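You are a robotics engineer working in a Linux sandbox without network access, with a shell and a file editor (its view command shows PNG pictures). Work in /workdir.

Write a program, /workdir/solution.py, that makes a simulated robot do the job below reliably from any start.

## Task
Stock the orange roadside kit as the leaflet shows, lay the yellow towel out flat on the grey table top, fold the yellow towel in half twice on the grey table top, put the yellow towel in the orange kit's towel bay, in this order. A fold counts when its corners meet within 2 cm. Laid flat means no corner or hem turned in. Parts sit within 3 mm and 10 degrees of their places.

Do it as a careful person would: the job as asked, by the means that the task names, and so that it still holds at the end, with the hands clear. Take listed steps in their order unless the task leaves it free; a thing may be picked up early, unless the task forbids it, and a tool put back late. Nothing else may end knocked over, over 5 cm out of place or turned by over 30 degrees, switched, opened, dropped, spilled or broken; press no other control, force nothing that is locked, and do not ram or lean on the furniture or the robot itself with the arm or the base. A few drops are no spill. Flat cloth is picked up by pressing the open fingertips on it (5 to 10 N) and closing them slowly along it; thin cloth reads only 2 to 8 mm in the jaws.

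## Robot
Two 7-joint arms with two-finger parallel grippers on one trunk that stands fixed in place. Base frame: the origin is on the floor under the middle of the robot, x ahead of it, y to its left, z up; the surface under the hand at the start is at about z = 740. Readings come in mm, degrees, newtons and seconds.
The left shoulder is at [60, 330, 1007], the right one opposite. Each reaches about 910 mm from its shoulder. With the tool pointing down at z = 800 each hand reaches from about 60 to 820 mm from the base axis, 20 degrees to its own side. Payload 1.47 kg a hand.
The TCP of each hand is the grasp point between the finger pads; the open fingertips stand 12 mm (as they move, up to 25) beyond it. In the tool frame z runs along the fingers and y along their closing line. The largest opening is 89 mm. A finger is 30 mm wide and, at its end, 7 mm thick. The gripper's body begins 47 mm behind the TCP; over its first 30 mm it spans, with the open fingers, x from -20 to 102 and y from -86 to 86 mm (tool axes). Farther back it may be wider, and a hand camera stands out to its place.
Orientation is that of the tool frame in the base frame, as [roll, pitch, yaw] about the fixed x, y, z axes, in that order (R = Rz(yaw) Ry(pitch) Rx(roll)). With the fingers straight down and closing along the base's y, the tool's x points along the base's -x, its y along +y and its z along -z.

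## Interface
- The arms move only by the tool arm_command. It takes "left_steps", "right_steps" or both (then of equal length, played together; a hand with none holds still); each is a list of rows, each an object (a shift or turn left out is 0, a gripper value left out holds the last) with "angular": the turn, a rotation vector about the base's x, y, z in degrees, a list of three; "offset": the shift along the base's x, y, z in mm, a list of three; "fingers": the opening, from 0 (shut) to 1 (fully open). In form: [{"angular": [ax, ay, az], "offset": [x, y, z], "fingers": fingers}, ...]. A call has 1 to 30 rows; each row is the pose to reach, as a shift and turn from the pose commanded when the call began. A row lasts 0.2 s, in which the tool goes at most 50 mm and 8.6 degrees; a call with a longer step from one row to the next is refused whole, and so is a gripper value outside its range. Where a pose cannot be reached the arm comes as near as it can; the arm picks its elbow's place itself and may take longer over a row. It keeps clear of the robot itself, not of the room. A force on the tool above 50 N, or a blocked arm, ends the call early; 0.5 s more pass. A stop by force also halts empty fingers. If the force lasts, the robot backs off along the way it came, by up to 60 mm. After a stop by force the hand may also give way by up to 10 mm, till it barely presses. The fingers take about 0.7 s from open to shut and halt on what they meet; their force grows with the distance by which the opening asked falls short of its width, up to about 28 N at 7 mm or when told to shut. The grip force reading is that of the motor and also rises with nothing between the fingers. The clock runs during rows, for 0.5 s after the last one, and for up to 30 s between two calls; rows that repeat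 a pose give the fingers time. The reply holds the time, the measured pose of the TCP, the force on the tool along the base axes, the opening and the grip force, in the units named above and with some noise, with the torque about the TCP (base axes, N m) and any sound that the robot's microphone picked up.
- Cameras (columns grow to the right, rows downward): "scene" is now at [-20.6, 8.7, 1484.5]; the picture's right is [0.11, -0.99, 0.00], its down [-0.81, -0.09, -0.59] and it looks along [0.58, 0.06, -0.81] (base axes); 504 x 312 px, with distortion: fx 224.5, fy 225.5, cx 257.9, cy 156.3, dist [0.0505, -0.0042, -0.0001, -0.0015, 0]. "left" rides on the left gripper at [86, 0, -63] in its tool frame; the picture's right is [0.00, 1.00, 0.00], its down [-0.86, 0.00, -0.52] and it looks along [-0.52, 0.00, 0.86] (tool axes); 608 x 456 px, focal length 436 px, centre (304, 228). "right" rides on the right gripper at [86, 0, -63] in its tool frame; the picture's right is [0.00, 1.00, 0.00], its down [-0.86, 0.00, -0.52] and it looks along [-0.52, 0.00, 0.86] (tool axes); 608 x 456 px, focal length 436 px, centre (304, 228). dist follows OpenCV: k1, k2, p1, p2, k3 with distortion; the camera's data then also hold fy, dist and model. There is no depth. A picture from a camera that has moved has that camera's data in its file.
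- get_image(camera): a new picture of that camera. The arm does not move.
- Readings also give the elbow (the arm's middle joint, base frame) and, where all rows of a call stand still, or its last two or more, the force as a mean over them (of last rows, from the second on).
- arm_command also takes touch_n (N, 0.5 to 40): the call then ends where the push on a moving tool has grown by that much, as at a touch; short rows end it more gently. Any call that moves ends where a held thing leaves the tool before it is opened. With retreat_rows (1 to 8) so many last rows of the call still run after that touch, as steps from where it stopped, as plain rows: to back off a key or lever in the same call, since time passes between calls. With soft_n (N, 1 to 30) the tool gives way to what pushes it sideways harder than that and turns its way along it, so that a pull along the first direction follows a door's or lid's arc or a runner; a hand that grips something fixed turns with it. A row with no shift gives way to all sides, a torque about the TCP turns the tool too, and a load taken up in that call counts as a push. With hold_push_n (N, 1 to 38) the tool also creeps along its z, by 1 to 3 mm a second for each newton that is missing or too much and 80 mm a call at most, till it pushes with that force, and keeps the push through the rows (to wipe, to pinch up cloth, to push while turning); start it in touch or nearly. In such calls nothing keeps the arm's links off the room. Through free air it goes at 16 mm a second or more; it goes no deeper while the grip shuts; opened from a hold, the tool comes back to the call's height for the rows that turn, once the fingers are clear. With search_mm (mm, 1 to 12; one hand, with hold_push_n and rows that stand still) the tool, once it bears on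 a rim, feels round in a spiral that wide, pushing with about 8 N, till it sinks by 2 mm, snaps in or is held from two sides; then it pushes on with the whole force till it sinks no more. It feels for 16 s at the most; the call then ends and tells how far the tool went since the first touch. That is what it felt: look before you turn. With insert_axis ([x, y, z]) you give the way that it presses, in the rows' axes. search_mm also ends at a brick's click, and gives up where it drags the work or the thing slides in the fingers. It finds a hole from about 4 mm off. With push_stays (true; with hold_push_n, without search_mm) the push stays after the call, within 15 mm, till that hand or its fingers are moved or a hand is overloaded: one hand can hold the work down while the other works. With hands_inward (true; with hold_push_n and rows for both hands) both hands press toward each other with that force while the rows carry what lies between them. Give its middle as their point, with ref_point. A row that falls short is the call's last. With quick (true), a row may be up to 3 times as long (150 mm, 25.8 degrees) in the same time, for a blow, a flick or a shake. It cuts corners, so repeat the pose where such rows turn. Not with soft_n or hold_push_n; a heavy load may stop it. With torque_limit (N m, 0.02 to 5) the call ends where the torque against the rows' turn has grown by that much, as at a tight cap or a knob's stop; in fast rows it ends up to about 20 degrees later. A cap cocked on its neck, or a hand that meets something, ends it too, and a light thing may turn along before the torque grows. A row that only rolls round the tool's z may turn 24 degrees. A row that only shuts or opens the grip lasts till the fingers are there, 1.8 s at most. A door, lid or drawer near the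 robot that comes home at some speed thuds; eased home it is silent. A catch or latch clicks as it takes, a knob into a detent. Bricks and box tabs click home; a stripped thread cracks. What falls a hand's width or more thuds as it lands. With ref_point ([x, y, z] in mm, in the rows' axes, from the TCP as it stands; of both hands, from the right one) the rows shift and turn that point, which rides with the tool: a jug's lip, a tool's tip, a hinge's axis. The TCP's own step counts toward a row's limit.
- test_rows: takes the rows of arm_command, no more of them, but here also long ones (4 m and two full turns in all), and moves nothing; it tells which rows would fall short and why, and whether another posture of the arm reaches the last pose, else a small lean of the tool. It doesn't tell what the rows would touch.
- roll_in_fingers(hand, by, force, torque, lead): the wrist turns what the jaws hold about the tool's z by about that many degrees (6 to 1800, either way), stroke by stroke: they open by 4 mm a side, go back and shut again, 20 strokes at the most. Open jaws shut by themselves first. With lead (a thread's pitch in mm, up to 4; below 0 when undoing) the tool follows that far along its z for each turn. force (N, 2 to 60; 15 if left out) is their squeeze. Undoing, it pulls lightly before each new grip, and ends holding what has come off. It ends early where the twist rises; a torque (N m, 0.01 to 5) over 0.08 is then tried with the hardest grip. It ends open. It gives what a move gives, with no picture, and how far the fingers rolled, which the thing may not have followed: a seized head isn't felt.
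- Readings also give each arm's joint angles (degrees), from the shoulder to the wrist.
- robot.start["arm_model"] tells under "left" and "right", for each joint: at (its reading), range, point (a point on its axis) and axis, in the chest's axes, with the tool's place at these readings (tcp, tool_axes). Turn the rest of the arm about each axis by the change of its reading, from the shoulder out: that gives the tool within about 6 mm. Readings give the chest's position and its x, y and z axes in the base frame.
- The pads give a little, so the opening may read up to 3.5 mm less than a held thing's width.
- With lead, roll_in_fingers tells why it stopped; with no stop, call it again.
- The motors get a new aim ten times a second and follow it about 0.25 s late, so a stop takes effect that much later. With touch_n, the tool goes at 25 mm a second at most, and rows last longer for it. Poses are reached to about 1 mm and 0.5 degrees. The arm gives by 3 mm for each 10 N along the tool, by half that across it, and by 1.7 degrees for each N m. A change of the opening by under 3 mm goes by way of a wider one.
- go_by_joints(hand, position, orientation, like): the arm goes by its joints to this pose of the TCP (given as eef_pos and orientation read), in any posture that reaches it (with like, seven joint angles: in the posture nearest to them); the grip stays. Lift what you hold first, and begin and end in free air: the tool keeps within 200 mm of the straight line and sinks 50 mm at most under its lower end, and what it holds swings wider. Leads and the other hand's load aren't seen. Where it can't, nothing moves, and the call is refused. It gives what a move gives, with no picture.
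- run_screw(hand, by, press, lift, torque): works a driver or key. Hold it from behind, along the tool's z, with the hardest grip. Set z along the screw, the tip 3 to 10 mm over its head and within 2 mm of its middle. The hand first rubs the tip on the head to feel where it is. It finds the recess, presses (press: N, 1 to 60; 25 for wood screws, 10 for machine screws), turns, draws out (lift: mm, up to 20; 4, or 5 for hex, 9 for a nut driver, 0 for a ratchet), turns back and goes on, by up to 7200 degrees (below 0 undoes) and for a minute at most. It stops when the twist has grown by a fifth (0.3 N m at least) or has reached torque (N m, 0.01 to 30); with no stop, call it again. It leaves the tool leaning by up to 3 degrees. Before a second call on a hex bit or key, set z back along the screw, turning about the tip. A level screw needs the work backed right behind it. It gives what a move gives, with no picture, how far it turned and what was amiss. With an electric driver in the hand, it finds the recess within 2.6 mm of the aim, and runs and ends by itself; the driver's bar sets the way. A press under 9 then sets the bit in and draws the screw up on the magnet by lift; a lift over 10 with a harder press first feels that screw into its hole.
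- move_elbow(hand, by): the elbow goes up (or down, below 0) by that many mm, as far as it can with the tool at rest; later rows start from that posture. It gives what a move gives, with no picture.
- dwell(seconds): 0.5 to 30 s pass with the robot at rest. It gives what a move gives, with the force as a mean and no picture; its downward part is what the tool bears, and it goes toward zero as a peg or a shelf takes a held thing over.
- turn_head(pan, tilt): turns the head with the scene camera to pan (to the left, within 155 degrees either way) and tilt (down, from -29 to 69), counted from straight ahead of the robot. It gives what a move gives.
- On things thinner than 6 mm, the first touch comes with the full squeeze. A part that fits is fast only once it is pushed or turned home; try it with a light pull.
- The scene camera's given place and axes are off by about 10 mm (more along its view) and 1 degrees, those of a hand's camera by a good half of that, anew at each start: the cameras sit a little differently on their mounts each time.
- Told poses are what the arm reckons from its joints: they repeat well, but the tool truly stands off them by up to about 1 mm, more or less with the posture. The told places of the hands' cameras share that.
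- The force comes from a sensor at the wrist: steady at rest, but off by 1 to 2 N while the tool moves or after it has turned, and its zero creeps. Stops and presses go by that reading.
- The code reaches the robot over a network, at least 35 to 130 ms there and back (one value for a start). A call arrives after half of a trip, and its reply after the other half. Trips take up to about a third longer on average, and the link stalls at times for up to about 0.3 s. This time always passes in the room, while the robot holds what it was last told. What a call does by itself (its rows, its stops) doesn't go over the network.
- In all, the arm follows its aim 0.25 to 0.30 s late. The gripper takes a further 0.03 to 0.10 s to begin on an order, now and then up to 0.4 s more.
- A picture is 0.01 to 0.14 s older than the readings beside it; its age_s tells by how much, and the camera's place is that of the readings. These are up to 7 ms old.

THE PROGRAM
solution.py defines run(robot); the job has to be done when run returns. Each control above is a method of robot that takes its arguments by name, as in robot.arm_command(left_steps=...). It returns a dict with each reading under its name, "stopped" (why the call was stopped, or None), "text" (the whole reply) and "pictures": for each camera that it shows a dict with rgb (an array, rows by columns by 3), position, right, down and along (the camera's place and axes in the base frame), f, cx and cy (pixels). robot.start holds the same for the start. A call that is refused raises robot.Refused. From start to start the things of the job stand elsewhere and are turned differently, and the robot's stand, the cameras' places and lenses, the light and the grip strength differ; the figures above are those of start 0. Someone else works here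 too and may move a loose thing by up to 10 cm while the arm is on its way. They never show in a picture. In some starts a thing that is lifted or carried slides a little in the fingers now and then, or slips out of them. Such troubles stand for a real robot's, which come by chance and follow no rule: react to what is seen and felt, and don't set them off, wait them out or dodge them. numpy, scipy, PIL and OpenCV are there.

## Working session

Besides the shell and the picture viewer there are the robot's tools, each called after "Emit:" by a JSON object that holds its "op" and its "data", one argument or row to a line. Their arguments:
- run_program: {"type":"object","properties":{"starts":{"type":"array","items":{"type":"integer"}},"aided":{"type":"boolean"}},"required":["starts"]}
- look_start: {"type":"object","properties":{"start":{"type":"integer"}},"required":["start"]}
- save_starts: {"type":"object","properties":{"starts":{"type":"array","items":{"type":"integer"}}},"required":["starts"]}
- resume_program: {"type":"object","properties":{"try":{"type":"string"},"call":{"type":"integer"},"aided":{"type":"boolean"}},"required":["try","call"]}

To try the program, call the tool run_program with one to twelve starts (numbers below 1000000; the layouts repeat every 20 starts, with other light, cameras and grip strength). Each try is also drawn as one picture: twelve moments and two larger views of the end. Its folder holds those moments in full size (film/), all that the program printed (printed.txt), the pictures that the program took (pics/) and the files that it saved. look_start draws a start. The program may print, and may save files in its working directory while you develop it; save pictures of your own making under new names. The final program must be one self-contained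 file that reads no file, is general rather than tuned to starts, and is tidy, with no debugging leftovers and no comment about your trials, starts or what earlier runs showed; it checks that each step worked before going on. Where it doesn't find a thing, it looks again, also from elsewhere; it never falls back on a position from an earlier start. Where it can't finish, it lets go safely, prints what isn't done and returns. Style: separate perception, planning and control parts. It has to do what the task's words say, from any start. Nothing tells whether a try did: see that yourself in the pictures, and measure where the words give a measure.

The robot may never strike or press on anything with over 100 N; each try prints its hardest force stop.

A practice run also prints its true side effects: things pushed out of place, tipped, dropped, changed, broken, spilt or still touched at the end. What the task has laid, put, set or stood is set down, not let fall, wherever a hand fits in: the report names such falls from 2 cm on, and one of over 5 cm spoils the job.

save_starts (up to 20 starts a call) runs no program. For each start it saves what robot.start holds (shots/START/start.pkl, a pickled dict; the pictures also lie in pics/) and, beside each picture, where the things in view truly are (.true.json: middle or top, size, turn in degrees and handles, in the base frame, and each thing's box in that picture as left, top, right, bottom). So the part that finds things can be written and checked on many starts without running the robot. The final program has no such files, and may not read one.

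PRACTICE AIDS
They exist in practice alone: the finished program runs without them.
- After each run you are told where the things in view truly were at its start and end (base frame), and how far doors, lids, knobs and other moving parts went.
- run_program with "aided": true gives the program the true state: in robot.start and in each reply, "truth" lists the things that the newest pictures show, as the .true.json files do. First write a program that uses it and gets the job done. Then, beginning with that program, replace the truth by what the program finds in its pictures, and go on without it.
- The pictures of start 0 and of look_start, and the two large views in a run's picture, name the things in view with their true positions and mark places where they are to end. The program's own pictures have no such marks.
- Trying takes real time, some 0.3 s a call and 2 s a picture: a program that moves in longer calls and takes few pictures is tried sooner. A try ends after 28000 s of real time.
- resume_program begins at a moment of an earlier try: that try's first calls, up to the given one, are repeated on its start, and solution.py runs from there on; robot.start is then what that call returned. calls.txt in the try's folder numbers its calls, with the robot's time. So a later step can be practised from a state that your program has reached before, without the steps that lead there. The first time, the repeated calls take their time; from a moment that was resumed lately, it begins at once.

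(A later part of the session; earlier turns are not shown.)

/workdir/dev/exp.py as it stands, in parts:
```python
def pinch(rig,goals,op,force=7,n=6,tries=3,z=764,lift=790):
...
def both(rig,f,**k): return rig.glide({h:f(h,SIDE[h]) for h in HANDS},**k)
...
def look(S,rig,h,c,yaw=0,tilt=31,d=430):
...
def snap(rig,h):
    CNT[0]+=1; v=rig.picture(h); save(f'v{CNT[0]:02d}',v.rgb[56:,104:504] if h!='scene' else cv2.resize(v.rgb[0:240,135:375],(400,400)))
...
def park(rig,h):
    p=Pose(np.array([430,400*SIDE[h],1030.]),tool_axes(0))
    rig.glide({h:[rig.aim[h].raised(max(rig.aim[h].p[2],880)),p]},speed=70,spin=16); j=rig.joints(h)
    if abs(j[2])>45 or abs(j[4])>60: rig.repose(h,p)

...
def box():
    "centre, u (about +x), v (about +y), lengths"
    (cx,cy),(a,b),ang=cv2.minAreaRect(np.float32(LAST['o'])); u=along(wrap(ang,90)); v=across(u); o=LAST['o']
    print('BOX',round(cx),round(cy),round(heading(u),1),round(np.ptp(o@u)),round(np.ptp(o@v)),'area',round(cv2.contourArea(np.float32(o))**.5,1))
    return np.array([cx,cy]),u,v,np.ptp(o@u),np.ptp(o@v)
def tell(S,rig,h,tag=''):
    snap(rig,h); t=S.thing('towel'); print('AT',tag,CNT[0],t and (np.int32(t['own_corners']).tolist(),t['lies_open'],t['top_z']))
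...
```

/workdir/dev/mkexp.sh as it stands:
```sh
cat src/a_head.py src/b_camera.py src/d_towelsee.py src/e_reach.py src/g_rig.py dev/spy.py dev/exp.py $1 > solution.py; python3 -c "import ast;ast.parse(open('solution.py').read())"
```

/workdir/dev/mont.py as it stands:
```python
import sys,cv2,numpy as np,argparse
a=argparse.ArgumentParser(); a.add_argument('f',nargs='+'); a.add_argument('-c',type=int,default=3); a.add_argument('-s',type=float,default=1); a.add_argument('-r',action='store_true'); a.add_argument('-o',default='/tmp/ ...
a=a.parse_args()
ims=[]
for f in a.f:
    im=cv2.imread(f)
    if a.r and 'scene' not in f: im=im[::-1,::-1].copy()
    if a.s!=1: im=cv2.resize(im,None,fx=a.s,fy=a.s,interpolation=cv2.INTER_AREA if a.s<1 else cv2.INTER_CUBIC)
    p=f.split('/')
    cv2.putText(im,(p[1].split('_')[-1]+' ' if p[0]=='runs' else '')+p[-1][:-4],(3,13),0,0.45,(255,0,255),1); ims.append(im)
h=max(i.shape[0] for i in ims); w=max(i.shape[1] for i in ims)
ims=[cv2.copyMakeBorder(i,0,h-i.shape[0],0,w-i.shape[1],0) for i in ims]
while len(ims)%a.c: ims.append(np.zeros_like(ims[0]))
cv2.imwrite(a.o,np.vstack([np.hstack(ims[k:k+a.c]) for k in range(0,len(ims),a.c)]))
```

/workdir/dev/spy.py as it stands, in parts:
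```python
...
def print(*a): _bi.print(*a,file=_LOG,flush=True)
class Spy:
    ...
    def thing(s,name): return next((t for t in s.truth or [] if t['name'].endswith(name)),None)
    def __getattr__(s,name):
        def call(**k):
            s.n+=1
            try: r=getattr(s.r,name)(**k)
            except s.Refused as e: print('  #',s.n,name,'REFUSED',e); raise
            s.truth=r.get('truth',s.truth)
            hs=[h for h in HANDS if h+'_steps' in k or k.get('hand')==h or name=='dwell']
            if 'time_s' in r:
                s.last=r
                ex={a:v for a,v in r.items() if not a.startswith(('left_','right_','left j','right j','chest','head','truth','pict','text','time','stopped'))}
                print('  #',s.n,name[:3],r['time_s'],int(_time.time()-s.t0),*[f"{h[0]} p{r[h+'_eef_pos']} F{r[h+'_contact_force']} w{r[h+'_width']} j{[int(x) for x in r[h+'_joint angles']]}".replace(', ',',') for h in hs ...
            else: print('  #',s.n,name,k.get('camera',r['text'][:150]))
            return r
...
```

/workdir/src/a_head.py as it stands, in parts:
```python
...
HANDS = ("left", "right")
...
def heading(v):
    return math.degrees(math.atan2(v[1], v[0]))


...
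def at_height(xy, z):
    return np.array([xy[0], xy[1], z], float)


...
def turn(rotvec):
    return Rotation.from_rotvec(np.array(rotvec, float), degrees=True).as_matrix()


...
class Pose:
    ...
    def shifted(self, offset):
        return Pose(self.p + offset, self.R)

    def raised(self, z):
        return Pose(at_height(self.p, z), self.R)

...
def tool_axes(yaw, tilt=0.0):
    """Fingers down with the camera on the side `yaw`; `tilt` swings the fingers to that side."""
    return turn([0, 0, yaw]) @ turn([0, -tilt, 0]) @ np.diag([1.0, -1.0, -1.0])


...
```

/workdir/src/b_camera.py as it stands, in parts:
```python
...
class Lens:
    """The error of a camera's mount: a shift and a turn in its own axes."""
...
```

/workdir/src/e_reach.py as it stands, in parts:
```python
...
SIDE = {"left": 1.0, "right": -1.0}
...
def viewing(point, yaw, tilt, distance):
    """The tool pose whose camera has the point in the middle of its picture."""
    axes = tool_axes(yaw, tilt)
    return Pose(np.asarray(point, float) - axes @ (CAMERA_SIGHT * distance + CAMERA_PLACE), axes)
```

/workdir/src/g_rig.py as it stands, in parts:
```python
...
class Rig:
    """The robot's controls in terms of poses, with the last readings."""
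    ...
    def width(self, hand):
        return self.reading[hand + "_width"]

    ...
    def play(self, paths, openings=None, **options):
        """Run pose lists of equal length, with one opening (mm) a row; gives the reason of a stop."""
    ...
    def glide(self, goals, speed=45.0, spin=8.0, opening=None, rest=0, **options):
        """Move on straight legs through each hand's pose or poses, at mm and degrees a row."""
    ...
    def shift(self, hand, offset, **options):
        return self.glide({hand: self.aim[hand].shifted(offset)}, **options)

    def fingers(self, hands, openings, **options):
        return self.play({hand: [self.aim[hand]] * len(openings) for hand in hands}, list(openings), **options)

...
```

```bash
cd /workdir; for s in 10 6 0 1; do echo == $s; grep -E "PINCH|TOWEL|BOX|VIEW|reach" runs/009_start$s/log.txt | sed 's/\.0,/,/g;s/\.0\]/]/g;s/, /,/g' | cut -c1-150 | tr '\n' ' ' | sed 's/TOWEL/\nT/g'; echo; done; python3 dev/mont.py runs/009_start{10,6,0,1}/v{05,07,09,11,13}.png -c 5 -s 0.8
```

```text
== 10

T [[509,43,741],[605,-84,741],[531,-170,741],[427,-82,741]] 0.38 795.0 VIEW 1 call 18 PINCH 46 7 6 0 {'right': 3.0} 
T [[510,-99,743],[430,-301,812],[414,-172,747],[424,-22,741]] 0.51 838.0 VIEW 2 call 26 PINCH 46 7 6 0 {'left': 0.0} PINCH 46 7 6 1 {'left': 1.9} 
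T [[462,-68,741],[545,-238,741],[349,-66,741],[541,62,741]] 0.62 764.0 VIEW 3 call 41 PINCH 46 7 6 0 {'left': 0.7} PINCH 46 7 6 1 {'left': 2.2} 
T [[587,-188,742],[301,-200,741],[293,79,741],[563,99,741]] 0.97 756.0 VIEW 5 call 58 BOX 435 -55 5.2 299 293 area 287.0 PINCH 46 7 6 0 {'left': 2.2,'right': 2.2} 
T [[584,-224,741],[296,-197,745],[322,89,741],[573,67,741]] 0.95 759.0 VIEW 7 call 71 BOX 451 -66 -4.7 290 299 area 285.5 PINCH 46 7 6 0 {'left': 2.2,'right': 2.2} 
T [[387,-208,749],[316,-211,745],[327,76,741],[409,82,744]] 0.53 761.0 VIEW 11 call 86 BOX 394 -67 -4.7 156 308 area 209.3 PINCH 50 9 6 0 {'right': 3.7} 
T [[393,40,769],[330,-123,755],[320,56,741],[401,67,746]] 0.33 790.0 VIEW 14 call 99 BOX 392 -36 -4.3 160 218 area 165.2 
== 6

T [[546,80,741],[539,-78,741],[451,-109,741],[393,37,742]] 0.37 793.0 VIEW 1 call 18 PINCH 46 7 6 0 {'right': 2.4} 
T [[545,-136,741],[478,-204,811],[391,-112,741],[480,69,742]] 0.46 838.0 VIEW 2 call 26 PINCH 46 7 6 0 {'left': 3.2} 
T [[505,34,741],[594,-113,741],[380,26,741],[548,147,746]] 0.61 768.0 VIEW 3 call 37 PINCH 46 7 6 0 {'left': 0.0} PINCH 46 7 6 1 {'left': 2.4} 
T [[628,-88,741],[345,-100,744],[345,179,741],[579,183,741]] 0.95 758.0 VIEW 5 call 54 BOX 474 46 4.5 293 296 area 284.4 PINCH 46 7 6 0 {'left': 3.2,'right': 2.4} 
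T [[630,-116,741],[344,-97,745],[366,191,741],[620,145,741]] 0.96 758.0 VIEW 7 call 67 BOX 493 38 -2.4 291 296 area 284.4 PINCH 46 7 6 0 {'left': 2.4,'right': 2.8} 
T [[439,-107,757],[364,-98,745],[384,189,741],[445,159,749]] 0.51 759.0 VIEW 11 call 81 BOX 442 39 -3.0 146 302 area 205.7 PINCH 50 9 6 0 {'right': 3.6} 
T [[463,83,758],[346,-56,744],[388,174,741],[445,139,747]] 0.37 779.0 VIEW 14 call 94 BOX 439 46 -9.5 148 262 area 171.2 
== 0

T [[511,234,741],[587,104,741],[525,56,760],[407,116,743]] 0.35 799.0 VIEW 1 call 18 PINCH 46 7 6 0 {'right': 2.5} 
T [[523,-82,741],[479,-151,812],[374,-29,741],[479,135,743]] 0.47 836.0 VIEW 2 call 26 PINCH 46 7 6 0 {'left': 2.0} 
T [[530,96,741],[594,-87,741],[403,92,741],[568,240,759]] 0.64 765.0 VIEW 3 call 37 PINCH 46 7 6 0 {'left': 0.8} PINCH 46 7 6 1 {'left': 2.8} 
T [[637,-41,743],[351,-50,742],[340,227,741],[618,252,741]] 0.97 756.0 VIEW 5 call 54 BOX 483 92 4.5 294 294 area 287.1 PINCH 46 7 6 0 {'left': 2.5,'right': 2.5} 
T [[595,-77,748],[345,-51,744],[365,233,741],[583,216,741]] 0.88 757.0 VIEW 7 call 67 BOX 483 78 -3.7 267 297 area 272.8 PINCH 46 7 6 0 {'left': 13.7,'right': 3.6} 
T [[417,-64,746],[354,-53,745],[378,229,741],[439,218,744]] 0.45 765.0 VIEW 11 call 81 BOX 427 82 -5.3 131 305 area 193.4 PINCH 50 9 6 0 {'right': 3.1} 
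T [[431,138,776],[473,22,741],[389,205,741],[429,192,744]] 0.27 800.0 VIEW 14 call 94 BOX 437 105 -7.7 130 200 area 149.6 
== 1

T [[595,84,741],[591,-76,741],[500,-109,741],[454,24,741]] 0.36 793.0 VIEW 1 call 18 PINCH 46 7 6 0 {'right': 2.8} 
T [[585,-177,741],[531,-252,808],[436,-74,741],[534,73,747]] 0.56 834.0 VIEW 2 call 26 PINCH 46 7 6 0 {'left': 10.5} 
T [[541,-19,741],[646,-174,741],[427,-30,741],[646,92,741]] 0.59 769.0 VIEW 3 call 37 PINCH 46 7 6 0 {'left': 0.0} PINCH 46 7 6 1 {'left': 2.8} 
T [[688,-137,741],[406,-140,741],[380,121,741],[662,155,741]] 0.95 778.0 VIEW 5 call 54 BOX 530 -22 4.6 294 326 area 287.7 PINCH 46 7 6 0 {'left': 2.8,'right': 0.0} PINCH 46 7 6 1 {'right': 0.0} PINCH 46 7 6 2 {'right': 38.8} 
T [[453,126,756],[510,-12,745],[422,165,741],[634,135,741]] 0.41 779.0 VIEW 7 call 75 BOX 531 62 -7.7 250 210 area 182.2 PINCH 46 7 6 0 {'left': 3.5,'right': 0.0} PINCH 46 7 6 1 {'right': 0.0} PINCH 46 7 6 2 {'right': 0.0} 
T [[457,133,754],[511,-12,745],[440,174,741],[527,119,761]] 0.33 783.0 VIEW 11 call 97 BOX 490 63 -23.0 179 211 area 163.8 PINCH 50 9 6 0 {'right': 2.8} 
T [[465,160,755],[508,0,745],[445,196,741],[534,134,759]] 0.34 780.0 VIEW 14 call 110 BOX 485 97 42.2 208 169 area 159.4 
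```

View /tmp/m.png

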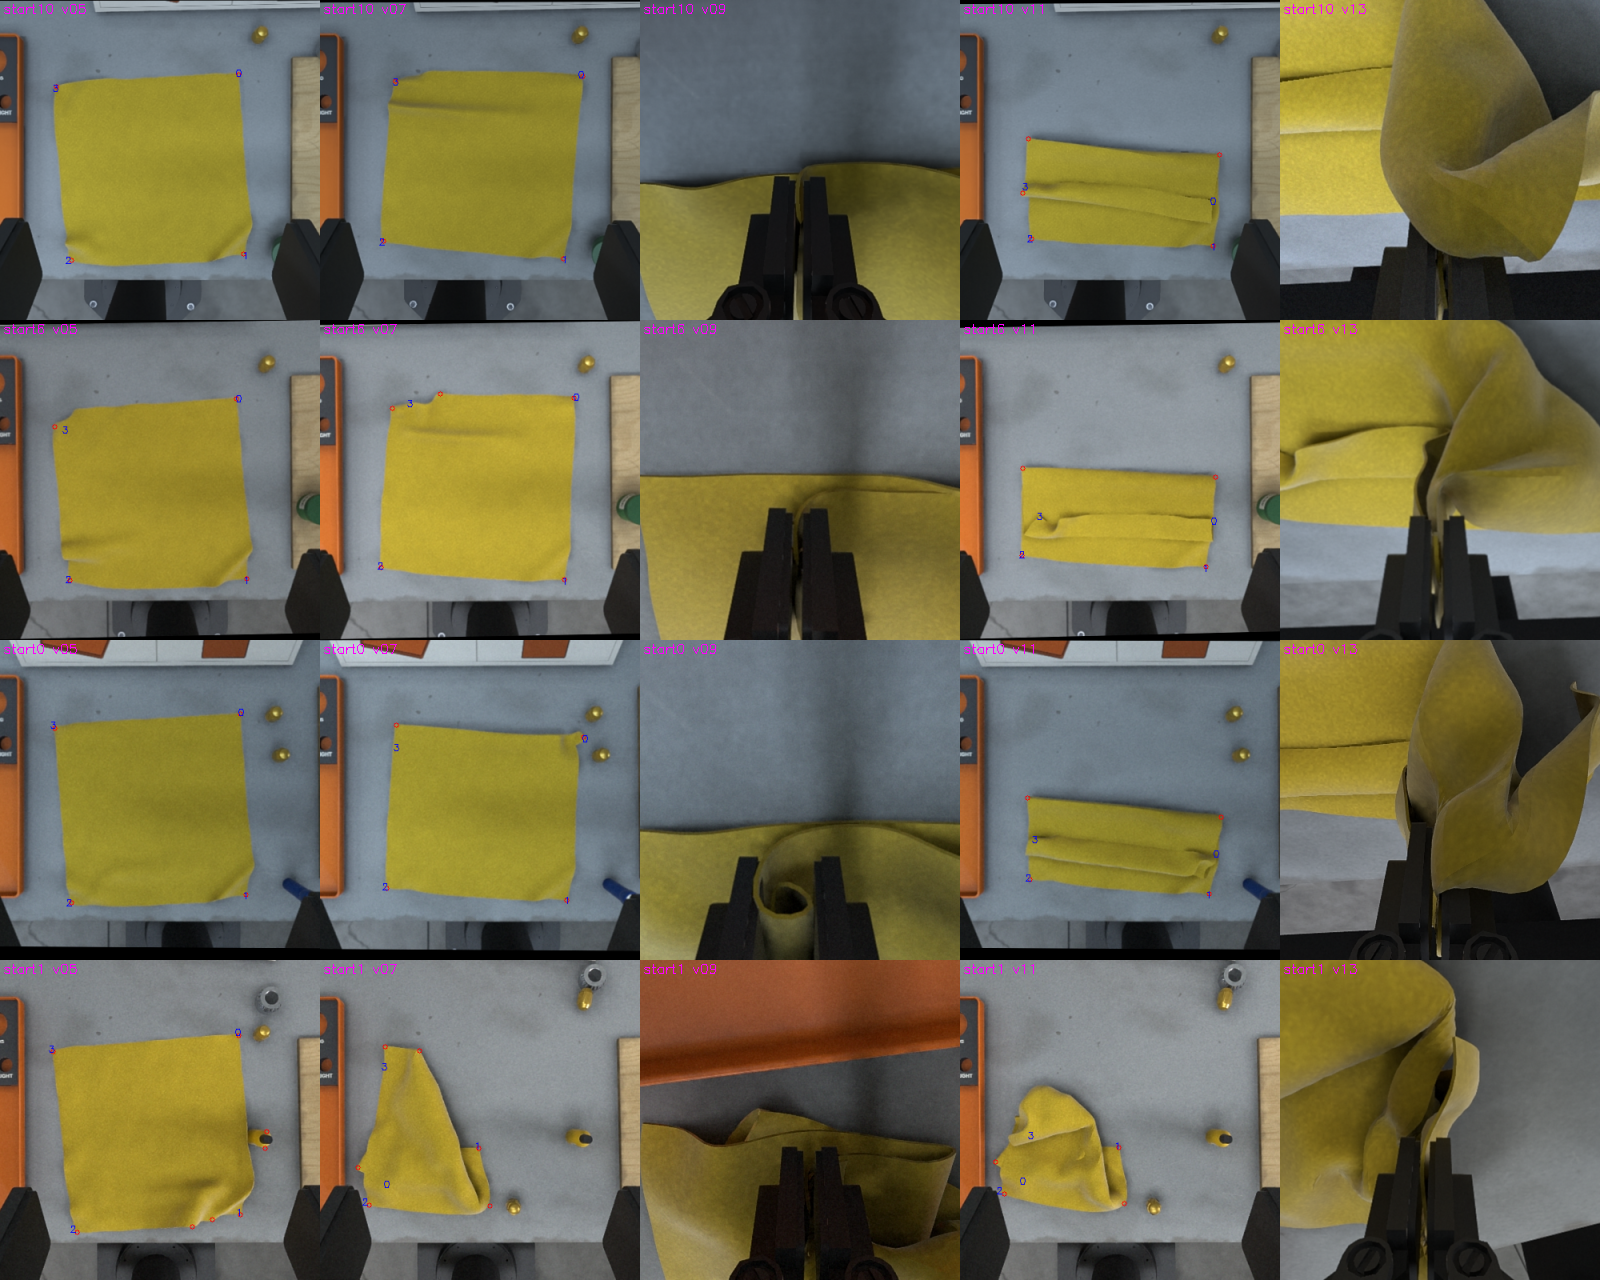

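```bash
cd /workdir && python3 dev/mont.py runs/009_start{10,6}/v{04,08,10,12,14}.png -c 5 -s 0.8; grep -E "^AT|hold_push" runs/009_start10/log.txt | cut -c1-230; cat runs/009_start10/calls.txt | sed -n '28,30p' | cut -c1-400
```

```text
  # 21 arm 31.9 69 r p[576.7,-65.9,766.4] F[-0.9,-1.2,6.3] w3.0 j[24,36,2,101,-2,42,-33] hold_push_n=7  
  # 29 arm 55.2 171 l p[452.3,-54.0,768.1] F[-7.7,0.9,7.4] w8.1 j[25,32,20,109,-17,40,97] hold_push_n=7  
  # 33 arm 62.0 202 l p[452.3,-54.9,767.9] F[-7.3,0.8,7.3] w9.2 j[25,33,20,109,-17,40,96] hold_push_n=7  
  # 44 arm 83.1 301 l p[387.1,-67.4,766.5] F[1.7,0.9,8.0] w1.1 j[32,27,18,118,-14,36,149] hold_push_n=7  
  # 48 arm 93.7 348 l p[391.1,-67.9,766.4] F[3.0,-1.3,7.3] w2.2 j[32,27,18,117,-13,36,147] hold_push_n=7  
AT hang 4 ([[649, -203, 796], [596, -177, 1022], [596, 45, 1028], [603, 75, 799]], 0.2, 1047.0)
  # 62 arm 125.3 468 l p[543.2,81.1,766.8] F[2.3,-0.9,5.8] w7.0 j[16,31,12,110,-10,39,129] r p[566.5,-168.9,766.6] F[-0.9,0.4,7.7] w2.2 j[35,30,-19,114,15,38,92] hold_push_n=7  
AT hang2 6 ([[254, -225, 964], [259, -214, 704], [259, 72, 713], [255, 62, 964]], 0.11, 981.0)
  # 67 arm 137.9 531 l p[578.0,47.2,763.7] F[1.2,-0.5,2.6] w55.9 j[17,39,13,98,-11,44,126] r p[577.3,-207.4,764.0] F[-0.7,0.5,1.3] w55.9 j[33,31,-21,113,17,39,91] hold_push_n=4  
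  # 75 arm 155.1 571 l p[576.5,51.6,766.6] F[-0.1,0.2,6.9] w3.0 j[19,37,9,99,-8,43,119] r p[555.0,-204.9,766.6] F[-1.7,0.2,7.6] w2.2 j[34,27,-20,118,16,36,97] hold_push_n=7  
AT pinched 8 ([[566, -224, 741], [316, -211, 745], [326, 76, 741], [577, 67, 752]], 0.91, 770.0)
AT over 9 ([[393, -207, 747], [316, -211, 745], [327, 76, 741], [400, 83, 752]], 0.53, 771.0)
AT open 10 ([[387, -208, 750], [316, -211, 745], [327, 76, 741], [409, 82, 744]], 0.53, 761.0)
  # 90 arm 179.2 653 r p[386.9,-187.7,767.6] F[-1.1,-0.4,9.8] w4.1 j[0,3,22,152,-3,23,31] hold_push_n=9  
AT pinched2 12 ([[378, -189, 771], [320, -233, 744], [321, 54, 741], [402, 63, 744]], 0.51, 778.0)
AT top2 13 ([[385, -83, 853], [380, -196, 741], [321, 54, 741], [402, 63, 744]], 0.4, 859.0)
28 47.0 s arm_command
29 55.2 s arm_command
30 56.5 s arm_command
```

View /tmp/m.png

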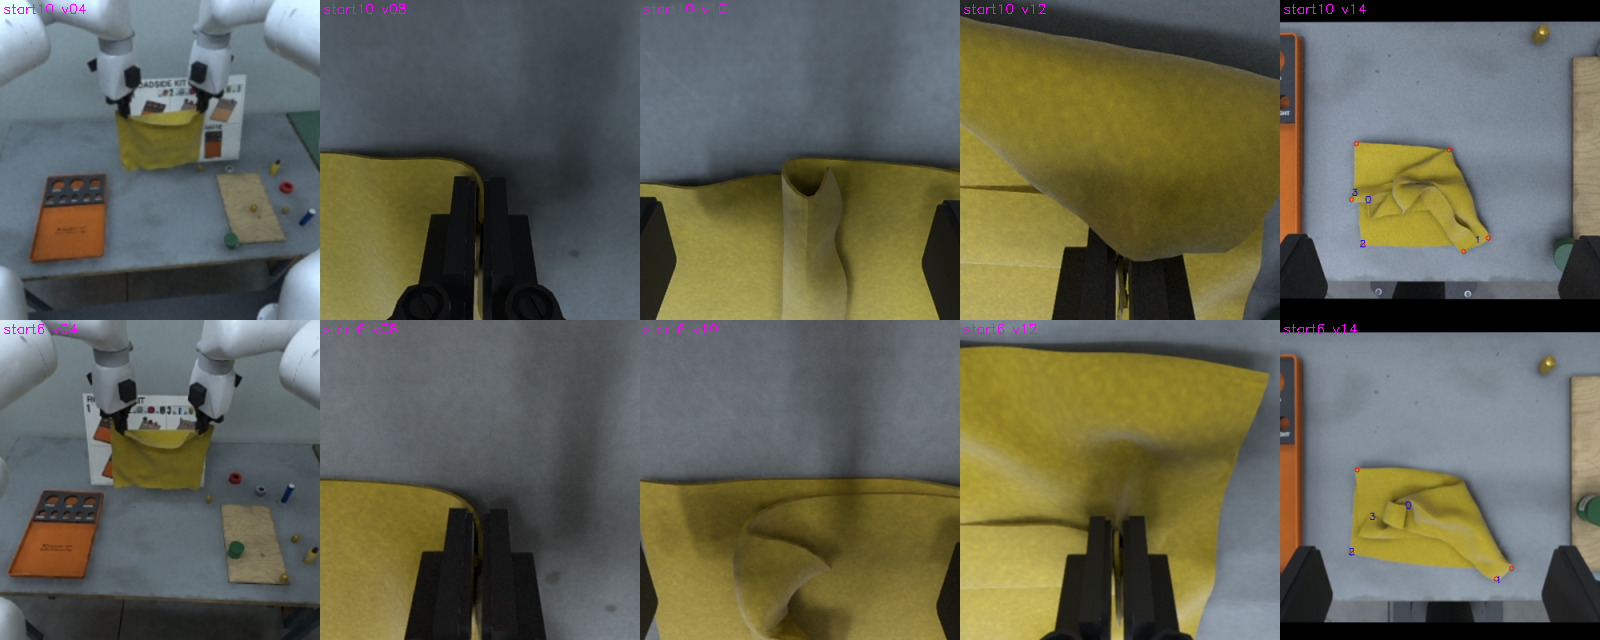

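```bash
cd /workdir && grep -h "^True" runs/009_start{10,0,6}/log.txt; python3 - <<'E'
s=open('/workdir/dev/spy.py').read()
s=s.replace("""w{r[h+'_width']} j""","""w{r[h+'_width']} M{r[h+'_moment']} o{r[h+'_orientation']} j""")
open('/workdir/dev/spy.py','w').write(s)
E
cat >> dev/exp.py <<'E'
def resume(robot,L,R):
    S=Spy(robot); rig=Rig(S); rig.lens['left']=Lens(L); rig.lens['right']=Lens(R); return S,rig
E
```

```text
True True [array([ 1.2,  3.1, -3. , -0.4, -0.3, -0.4]), array([-0.6, -1.8,  9.5,  0.2,  0.1, -0. ])]
True True [array([ 3.2, -4.6, 14.6,  0.4,  0.1,  0.2]), array([ 2.9,  1.3, -5.3, -0.2, -0.9, -0. ])]
True True [array([ 0.1,  1.2,  9.8,  0. , -0.1, -1.1]), array([-0.2, -2.7, -5.4, -0.2,  0.4, -0.1])]
```

```bash
cd /workdir && cat > dev/e5.py <<'E'
def run(robot):
    S,rig=resume(robot,[1.2,3.1,-3,-.4,-.3,-.4],[-.6,-1.8,9.5,.2,.1,0]); W=np.array([452,-65.]); bay=np.array([407,255.])
    look(S,rig,'left',W,0,31,480); c,u,v,a,b=box()
    yaw=heading(u)
    rig.glide({'left':Pose(at_height(c+v*150,950),tool_axes(60))},speed=70,spin=16)
    pinch(rig,{h:(c+v*s*(b/2-16),yaw+90*s,-v*s*0.5) for h,s in SIDE.items()},44,force=8,lift=780); tell(S,rig,'left','pinched')
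    P=lambda h,x,z,t=0:Pose(np.array([W[0]+x,W[1]+SIDE[h]*(b/2-16),z]),turn([0,t,0])@tool_axes(90*SIDE[h]))
    both(rig,lambda h,s:[rig.aim[h].raised(915),P(h,-110,915)],speed=25,rest=2); tell(S,rig,'scene','hang'); tell(S,rig,'left','hang')
    both(rig,lambda h,s:[P(h,-85,875),P(h,-40,860),P(h,50,775,25)],speed=20); tell(S,rig,'left','down')
    rig.fingers(HANDS,[20]); both(rig,lambda h,s:rig.aim[h].shifted([25,0,60]),speed=20)
    park(rig,'right'); look(S,rig,'left',W,0,31,430); c,u,v,a,b=box()
    yaw=heading(u)
    pinch(rig,{'left':(c,yaw,u*0)},56,force=10,lift=785,z=766); tell(S,rig,'left','pinched2')
    P=lambda y,z,t=0:Pose(np.array([W[0],W[1]+y,z]),turn([-t,0,0])@tool_axes(0))
    rig.glide({'left':[rig.aim['left'].raised(915),P(-110,915)]},speed=25,rest=2); tell(S,rig,'scene','hang2'); tell(S,rig,'left','hang2')
    rig.glide({'left':[P(-85,872),P(-40,857),P(50,778,25)]},speed=20)
    rig.fingers(['left'],[24]); rig.shift('left',[0,25,60],speed=20)
    look(S,rig,'left',W,0,31,380); box()
E
sh dev/mkexp.sh dev/e5.py
```

```text
(no output)
```

Emit:
{"op": "resume_program", "data": {
  "try": "009_start10",
  "call": 57,
  "aided": true
}}

```text
start 10: the program ran to its end; ended at 152 s after 31 calls; force stops 0; side effects: none; picture: runs/010_start10/film.png
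truly, at the start (base frame, mm): green grease pot middle [312.0, -256.0, 764.0], turned -8.0 degrees; red tape roll middle [522.0, -519.0, 749.0], turned 96.0 degrees; spare wheel bearing middle [620.0, -326.0, 756.0], turned -131.0 degrees; yellow paste bottle middle [604.0, -496.0, 774.0], turned 63.0 degrees; gold wheel nut middle [419.0, -475.0, 755.0], turned -121.0 degrees; gold wheel nut middle [431.0, -364.0, 764.0], turned -80.0 degrees; gold wheel nut middle [641.0, -217.0, 755.0], turned -47.0 degrees; blue penlight middle [371.0, -519.0, 778.0], turned 18.0 degrees; yellow towel middle [486.0, -63.0, 754.0], its own corners [[509.0, 43.0, 741.0], [605.0, -84.0, 741.0], [531.0, -170.0, 741.0], [427.0, -82.0, 741.0]], 38% lying open; grey table top top [620.0, -55.0, 740.0], turned -90.0 degrees; orange kit's towel bay top [407.0, 255.0, 744.0], turned -90.0 degrees; spares board middle [460.0, -355.0, 744.0], turned -90.0 degrees; orange kit tray middle [472.0, 255.0, 750.0], turned -90.0 degrees; roadside kit leaflet middle [781.0, -172.0, 873.0], turned -89.0 degrees
truly, at the end (base frame, mm): green grease pot middle [312.0, -256.0, 764.0], turned -7.0 degrees; red tape roll middle [522.0, -519.0, 749.0], turned 96.0 degrees; spare wheel bearing middle [620.0, -326.0, 756.0], turned -131.0 degrees; yellow paste bottle middle [604.0, -496.0, 774.0], turned 63.0 degrees; gold wheel nut middle [419.0, -475.0, 755.0], turned -121.0 degrees; gold wheel nut middle [431.0, -364.0, 764.0], turned -80.0 degrees; gold wheel nut middle [641.0, -217.0, 755.0], turned -47.0 degrees; blue penlight middle [371.0, -519.0, 778.0], turned 18.0 degrees; yellow towel middle [441.0, -74.0, 752.0], its own corners [[367.0, -148.0, 741.0], [382.0, -151.0, 742.0], [367.0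, -100.0, 757.0], [385.0, -118.0, 748.0]], 28% lying open; grey table top top [620.0, -55.0, 740.0], turned -90.0 degrees; orange kit's towel bay top [407.0, 255.0, 744.0], turned -90.0 degrees; spares board middle [460.0, -355.0, 744.0], turned -90.0 degrees; roadside kit leaflet middle [781.0, -172.0, 873.0], turned -89.0 degrees; orange kit tray middle [472.0, 255.0, 750.0], turned -90.0 degrees
```

```bash
cd /workdir; cat > dev/lg.sh <<'E'
grep -E "PINCH|TOWEL|BOX|VIEW|reach|^AT|hold_push|REFUS" $1/log.txt | sed 's/\.0,/,/g;s/\.0\]/]/g;s/, /,/g;s/ j\[[^]]*\]//g' | cut -c1-${2:-240}
E
sh dev/lg.sh runs/010_start10; python3 dev/mont.py runs/010_start10/v*.png -c 5 -s 0.8
```

```text
TOWEL [[587,-188,742],[301,-200,741],[293,79,741],[563,99,741]] 0.97 756.0
VIEW 1 call 2
BOX 435 -55 5.2 299 292 area 287.0
  # 6 arm 118.2 21 l p[424,73.5,766.3] F[0.3,0.2,8.9] w2.2 M[0.02,0.29,0.01] o[179.5,0.1,95] r p[448.1,-184.1,766.8] F[-0.8,0.1,7.4] w1.9 M[0.04,0.03,0.01] o[-179.7,0.4,-84.6] hold_push_n=8  
PINCH 44 8 6 0 {'left': 2.2,'right': 1.9}
AT pinched 2 ([[571,-192,741],[330,-203,741],[303,79,741],[543,97,741]],0.86,769.0)
AT hang 3 ([[365,-208,758],[335,-203,764],[327,80,764],[329,74,764]],0.1,904.0)
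AT hang 4 ([[364,-208,758],[340,-203,764],[327,80,764],[329,75,764]],0.1,904.0)
AT down 5 ([[368,-213,741],[363,-203,741],[367,81,746],[364,79,745]],0.5,764.0)
TOWEL [[365,-215,741],[360,-206,741],[370,78,745],[367,76,745]] 0.5 762.0
VIEW 6 call 18
BOX 433 -68 -2.9 149 295 area 204.8
  # 21 arm 140.1 103 l p[434.2,-69.5,766.9] F[-0.4,-0.3,8.7] w3.0 M[0,-0.09,0] o[-179.7,-0.1,-2.8] hold_push_n=10  
PINCH 56 10 6 0 {'left': 3.0}
AT pinched2 7 ([[338,-180,741],[338,-167,742],[338,32,744],[352,51,750]],0.43,792.0)
AT hang2 8 ([[374,-201,765],[383,-200,774],[375,-194,790],[376,-186,769]],0.11,916.0)
AT hang2 9 ([[374,-195,764],[384,-194,773],[375,-189,789],[376,-182,768]],0.11,915.0)
TOWEL [[367,-148,741],[382,-151,742],[367,-100,757],[385,-118,748]] 0.28 776.0
VIEW 10 call 31
BOX 442 -78 -5.9 161 159 area 150.7
```

View /tmp/m.png

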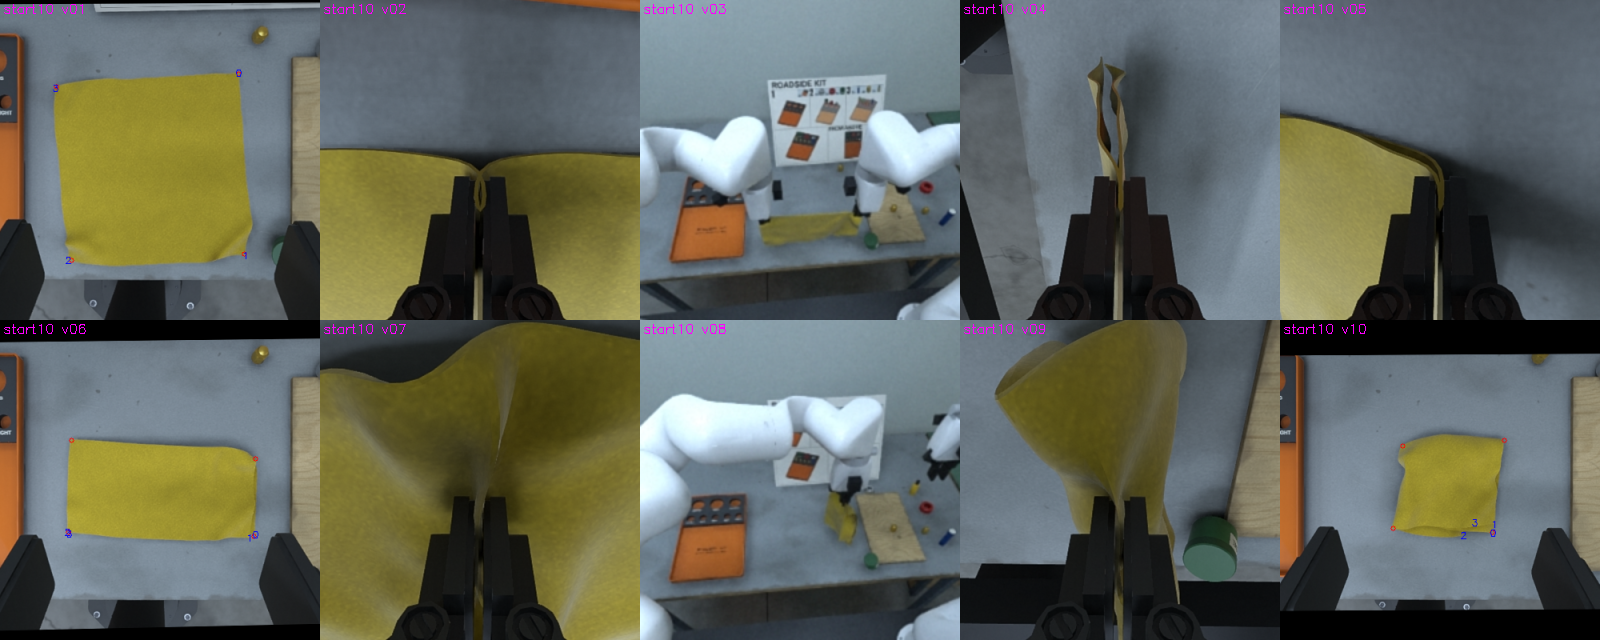

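```bash
cd /workdir && python3 - <<'E'
s=open('dev/e5.py').read()
i=s.index("    rig.glide({'left':[rig.aim['left'].raised(915),P(-110,915)]}")
s=s[:i]+'''    rig.glide({'left':[rig.aim['left'].raised(925),P(-150,925)]},speed=25,rest=2); tell(S,rig,'left','hang2')
    rig.glide({'left':[P(-140,902),P(-30,878),P(20,855),P(100,778,25)]},speed=20)
    rig.fingers(['left'],[24]); rig.shift('left',[0,25,60],speed=20)
    look(S,rig,'left',W,0,31,380); c,u,v,a,b=box()
    rig.glide({'left':viewing(at_height(c-u*73-v*73,745),-110,0,170)},speed=70,spin=16); tell(S,rig,'left','corners')
    yaw=heading(u)
    pinch(rig,{'left':(c+v*(b/2-12),yaw,-v)},50,force=8,lift=785,z=766); tell(S,rig,'left','pinched3')
    P=lambda y,z,t=0:Pose(np.array([bay[0],bay[1]+y,z]),turn([-t,0,0])@tool_axes(0))
    rig.glide({'left':[rig.aim['left'].raised(925),P(-190,925)]},speed=25,rest=2); tell(S,rig,'left','hang3')
    rig.glide({'left':[P(-170,900),P(-70,880),P(-20,860),P(55,785,20)]},speed=20); tell(S,rig,'scene','bay')
    rig.fingers(['left'],[24]); rig.shift('left',[0,25,60],speed=20)
    look(S,rig,'left',bay,0,10,300); box()
'''
s=s.replace("; tell(S,rig,'left','pinched')\n","\n").replace("; tell(S,rig,'scene','hang'); tell(S,rig,'left','hang')","").replace("; tell(S,rig,'left','down')","")
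open('dev/e5.py','w').write(s)
E
sh dev/mkexp.sh dev/e5.py
```

```text
(no output)
```

Emit:
{"op": "resume_program", "data": {
  "try": "009_start10",
  "call": 57,
  "aided": true
}}

```text
start 10: the program ran to its end; ended at 185 s after 41 calls; force stops 0; side effects: none; picture: runs/011_start10/film.png
truly, at the start (base frame, mm): green grease pot middle [312.0, -256.0, 764.0], turned -8.0 degrees; red tape roll middle [522.0, -519.0, 749.0], turned 96.0 degrees; spare wheel bearing middle [620.0, -326.0, 756.0], turned -131.0 degrees; yellow paste bottle middle [604.0, -496.0, 774.0], turned 63.0 degrees; gold wheel nut middle [419.0, -475.0, 755.0], turned -121.0 degrees; gold wheel nut middle [431.0, -364.0, 764.0], turned -80.0 degrees; gold wheel nut middle [641.0, -217.0, 755.0], turned -47.0 degrees; blue penlight middle [371.0, -519.0, 778.0], turned 18.0 degrees; yellow towel middle [486.0, -63.0, 754.0], its own corners [[509.0, 43.0, 741.0], [605.0, -84.0, 741.0], [531.0, -170.0, 741.0], [427.0, -82.0, 741.0]], 38% lying open; grey table top top [620.0, -55.0, 740.0], turned -90.0 degrees; orange kit's towel bay top [407.0, 255.0, 744.0], turned -90.0 degrees; spares board middle [460.0, -355.0, 744.0], turned -90.0 degrees; orange kit tray middle [472.0, 255.0, 750.0], turned -90.0 degrees; roadside kit leaflet middle [781.0, -172.0, 873.0], turned -89.0 degrees
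truly, at the end (base frame, mm): green grease pot middle [312.0, -256.0, 764.0], turned -7.0 degrees; red tape roll middle [522.0, -519.0, 749.0], turned 96.0 degrees; spare wheel bearing middle [620.0, -326.0, 756.0], turned -131.0 degrees; yellow paste bottle middle [604.0, -496.0, 774.0], turned 63.0 degrees; gold wheel nut middle [419.0, -475.0, 755.0], turned -121.0 degrees; gold wheel nut middle [431.0, -364.0, 764.0], turned -80.0 degrees; gold wheel nut middle [641.0, -217.0, 755.0], turned -47.0 degrees; blue penlight middle [371.0, -519.0, 778.0], turned 18.0 degrees; yellow towel middle [433.0, 184.0, 756.0], its own corners [[412.0, 39.0, 741.0], [352.0, 197.0, 748.0], [344.0, 219.0, 745.0], [486.0, 144.0, 747.0]], 34% lying open; grey table top top [620.0, -55.0, 740.0], turned -90.0 degrees; orange kit's towel bay top [407.0, 255.0, 744.0], turned -90.0 degrees; orange kit tray middle [472.0, 255.0, 750.0], turned -90.0 degrees; spares board middle [460.0, -355.0, 744.0], turned -90.0 degrees
```

```bash
cd /workdir; sh dev/lg.sh runs/011_start10; python3 dev/mont.py runs/011_start10/v*.png -c 5 -s 0.8; tail -n 3 runs/011_start10/calls.txt
```

```text
TOWEL [[587,-188,742],[301,-200,741],[293,79,741],[563,99,741]] 0.97 756.0
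VIEW 1 call 2
BOX 435 -55 5.2 298 292 area 286.9
  # 6 arm 123.6 39 l p[423.9,73.7,766.3] F[0.6,0.4,8.8] w2.2 M[0.04,0.27,0] o[179.6,0.3,95.1] r p[448.3,-184,766.7] F[0.5,0.1,7] w1.5 M[-0.07,0.01,0.01] o[-179.7,0.3,-84.8] hold_push_n=8  
PINCH 44 8 6 0 {'left': 2.2,'right': 1.5}
TOWEL [[361,-212,741],[365,-202,743],[367,84,747],[365,83,746]] 0.51 766.0
VIEW 2 call 14
BOX 430 -64 -3.1 149 300 area 205.4
  # 17 arm 149.4 129 l p[431.5,-64.8,766.9] F[-0.9,0.5,10.8] w3.0 M[0.04,-0.06,0] o[-179.9,-0.6,-3] hold_push_n=10  
PINCH 56 10 6 0 {'left': 2.2}
AT pinched2 3 ([[362,-206,741],[364,-187,746],[363,63,746],[368,71,751]],0.47,773.0)
AT hang2 4 ([[397,-215,741],[394,-215,771],[387,-207,773],[508,-119,750]],0.16,917.0)
TOWEL [[465,-206,741],[388,-102,747],[363,-76,741],[511,-80,741]] 0.34 772.0
VIEW 5 call 26
BOX 451 -61 35.8 156 252 area 166.1
AT corners 6 ([[465,-206,741],[388,-102,747],[363,-76,741],[511,-80,741]],0.34,772.0)
  # 31 arm 172.2 222 l p[386.8,30.1,766.8] F[0.1,-1.1,8.1] w3.3 M[-0.08,-0.07,0] o[179.6,0.2,35.6] hold_push_n=8  
PINCH 50 8 6 0 {'left': 3.3}
AT pinched3 7 ([[456,-187,741],[375,-79,747],[353,-60,741],[501,-61,741]],0.32,774.0)
AT hang3 8 ([[404,-102,751],[371,72,784],[356,77,800],[472,17,747]],0.2,914.0)
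AT bay 9 ([[412,39,741],[352,197,748],[344,219,745],[486,144,747]],0.34,793.0)
TOWEL [[412,39,741],[352,197,748],[344,219,745],[486,144,747]] 0.34 790.0
VIEW 10 call 41
BOX 417 192 17.1 147 266 area 165.5
96 183.3 s arm_command
97 185.1 s arm_command
98 185.1 s get_image
```

View /tmp/m.png

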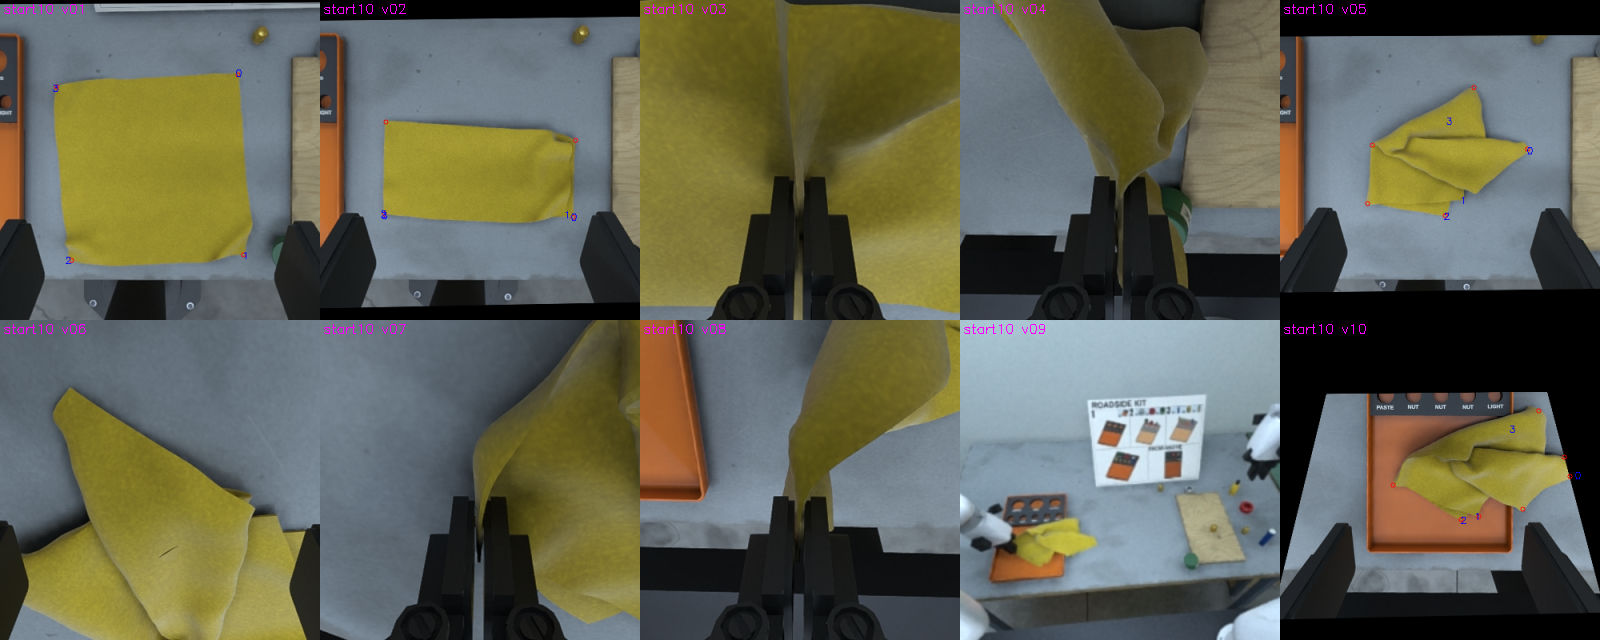

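```bash
cd /workdir && cat > dev/e6.py <<'E'
def run(robot):
    S,rig=resume(robot,[1.2,3.1,-3,-.4,-.3,-.4],[-.6,-1.8,9.5,.2,.1,0]); W=np.array([452,-65.]); h='left'
    def T():
        snap(rig,h); t=S.thing('towel'); return np.array(t['own_corners']),t['top_z']
    for y,f,n in((-64,4,6),(20,20,6),(-120,7,1),(-30,7,-14),(50,14,1),(-90,2,3)):
        rig.glide({h:Pose(np.array([431,y,800.]),tool_axes(-3))},speed=70,spin=16,opening=56,rest=1); a,_=T()
        rig.glide({h:rig.aim[h].raised(764)},speed=30)
        rig.fingers([h],[56]*4,hold_push_n=f); t0=rig.reading['time_s']
        if n>0: rig.fingers([h],[56]+list(np.linspace(56,0,n+1)[1:]),hold_push_n=f)
        else: rig.play({h:[rig.aim[h].shifted([0.3*k,0,0]) for k in range(-n+2)]},list(np.linspace(56,0,-n))+[0,0],hold_push_n=f)
        b,z=T(); w=rig.width(h)
        print('AT',y,f,n,'t',round(rig.reading['time_s']-t0,1),'w',w,'top',z,'dy',(b-a)[:,1],'bottom',(b-a)[0,1]-(b-a)[3,1],'top',(b-a)[1,1]-(b-a)[2,1])
        rig.fingers([h],[20,40,60,75],hold_push_n=4)
        rig.glide({h:rig.aim[h].raised(800)},speed=30)
    look(S,rig,'left',W,0,31,380)
E
sh dev/mkexp.sh dev/e6.py
```

```text
(no output)
```

Emit:
{"op": "resume_program", "data": {
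  "try": "011_start10",
  "call": 70,
  "aided": true
}}

```text
start 10: the program ran to its end; ended at 212 s after 50 calls; force stops 0; side effects: none; picture: runs/012_start10/film.png
truly, at the start (base frame, mm): green grease pot middle [312.0, -256.0, 764.0], turned -8.0 degrees; red tape roll middle [522.0, -519.0, 749.0], turned 96.0 degrees; spare wheel bearing middle [620.0, -326.0, 756.0], turned -131.0 degrees; yellow paste bottle middle [604.0, -496.0, 774.0], turned 63.0 degrees; gold wheel nut middle [419.0, -475.0, 755.0], turned -121.0 degrees; gold wheel nut middle [431.0, -364.0, 764.0], turned -80.0 degrees; gold wheel nut middle [641.0, -217.0, 755.0], turned -47.0 degrees; blue penlight middle [371.0, -519.0, 778.0], turned 18.0 degrees; yellow towel middle [486.0, -63.0, 754.0], its own corners [[509.0, 43.0, 741.0], [605.0, -84.0, 741.0], [531.0, -170.0, 741.0], [427.0, -82.0, 741.0]], 38% lying open; grey table top top [620.0, -55.0, 740.0], turned -90.0 degrees; orange kit's towel bay top [407.0, 255.0, 744.0], turned -90.0 degrees; spares board middle [460.0, -355.0, 744.0], turned -90.0 degrees; orange kit tray middle [472.0, 255.0, 750.0], turned -90.0 degrees; roadside kit leaflet middle [781.0, -172.0, 873.0], turned -89.0 degrees
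truly, at the end (base frame, mm): green grease pot middle [312.0, -256.0, 764.0], turned -7.0 degrees; red tape roll middle [522.0, -519.0, 749.0], turned 96.0 degrees; spare wheel bearing middle [620.0, -326.0, 756.0], turned -131.0 degrees; yellow paste bottle middle [604.0, -496.0, 774.0], turned 63.0 degrees; gold wheel nut middle [419.0, -475.0, 755.0], turned -121.0 degrees; gold wheel nut middle [431.0, -364.0, 764.0], turned -80.0 degrees; gold wheel nut middle [641.0, -217.0, 755.0], turned -47.0 degrees; blue penlight middle [371.0, -519.0, 778.0], turned 18.0 degrees; yellow towel middle [434.0, -46.0, 745.0], its own corners [[376.0, -193.0, 741.0], [375.0, -170.0, 747.0], [361.0, 74.0, 742.0], [357.0, 60.0, 746.0]], 45% lying open; grey table top top [620.0, -55.0, 740.0], turned -90.0 degrees; orange kit's towel bay top [407.0, 255.0, 744.0], turned -90.0 degrees; spares board middle [460.0, -355.0, 744.0], turned -90.0 degrees; roadside kit leaflet middle [781.0, -172.0, 873.0], turned -89.0 degrees; orange kit tray middle [472.0, 255.0, 750.0], turned -90.0 degrees
```

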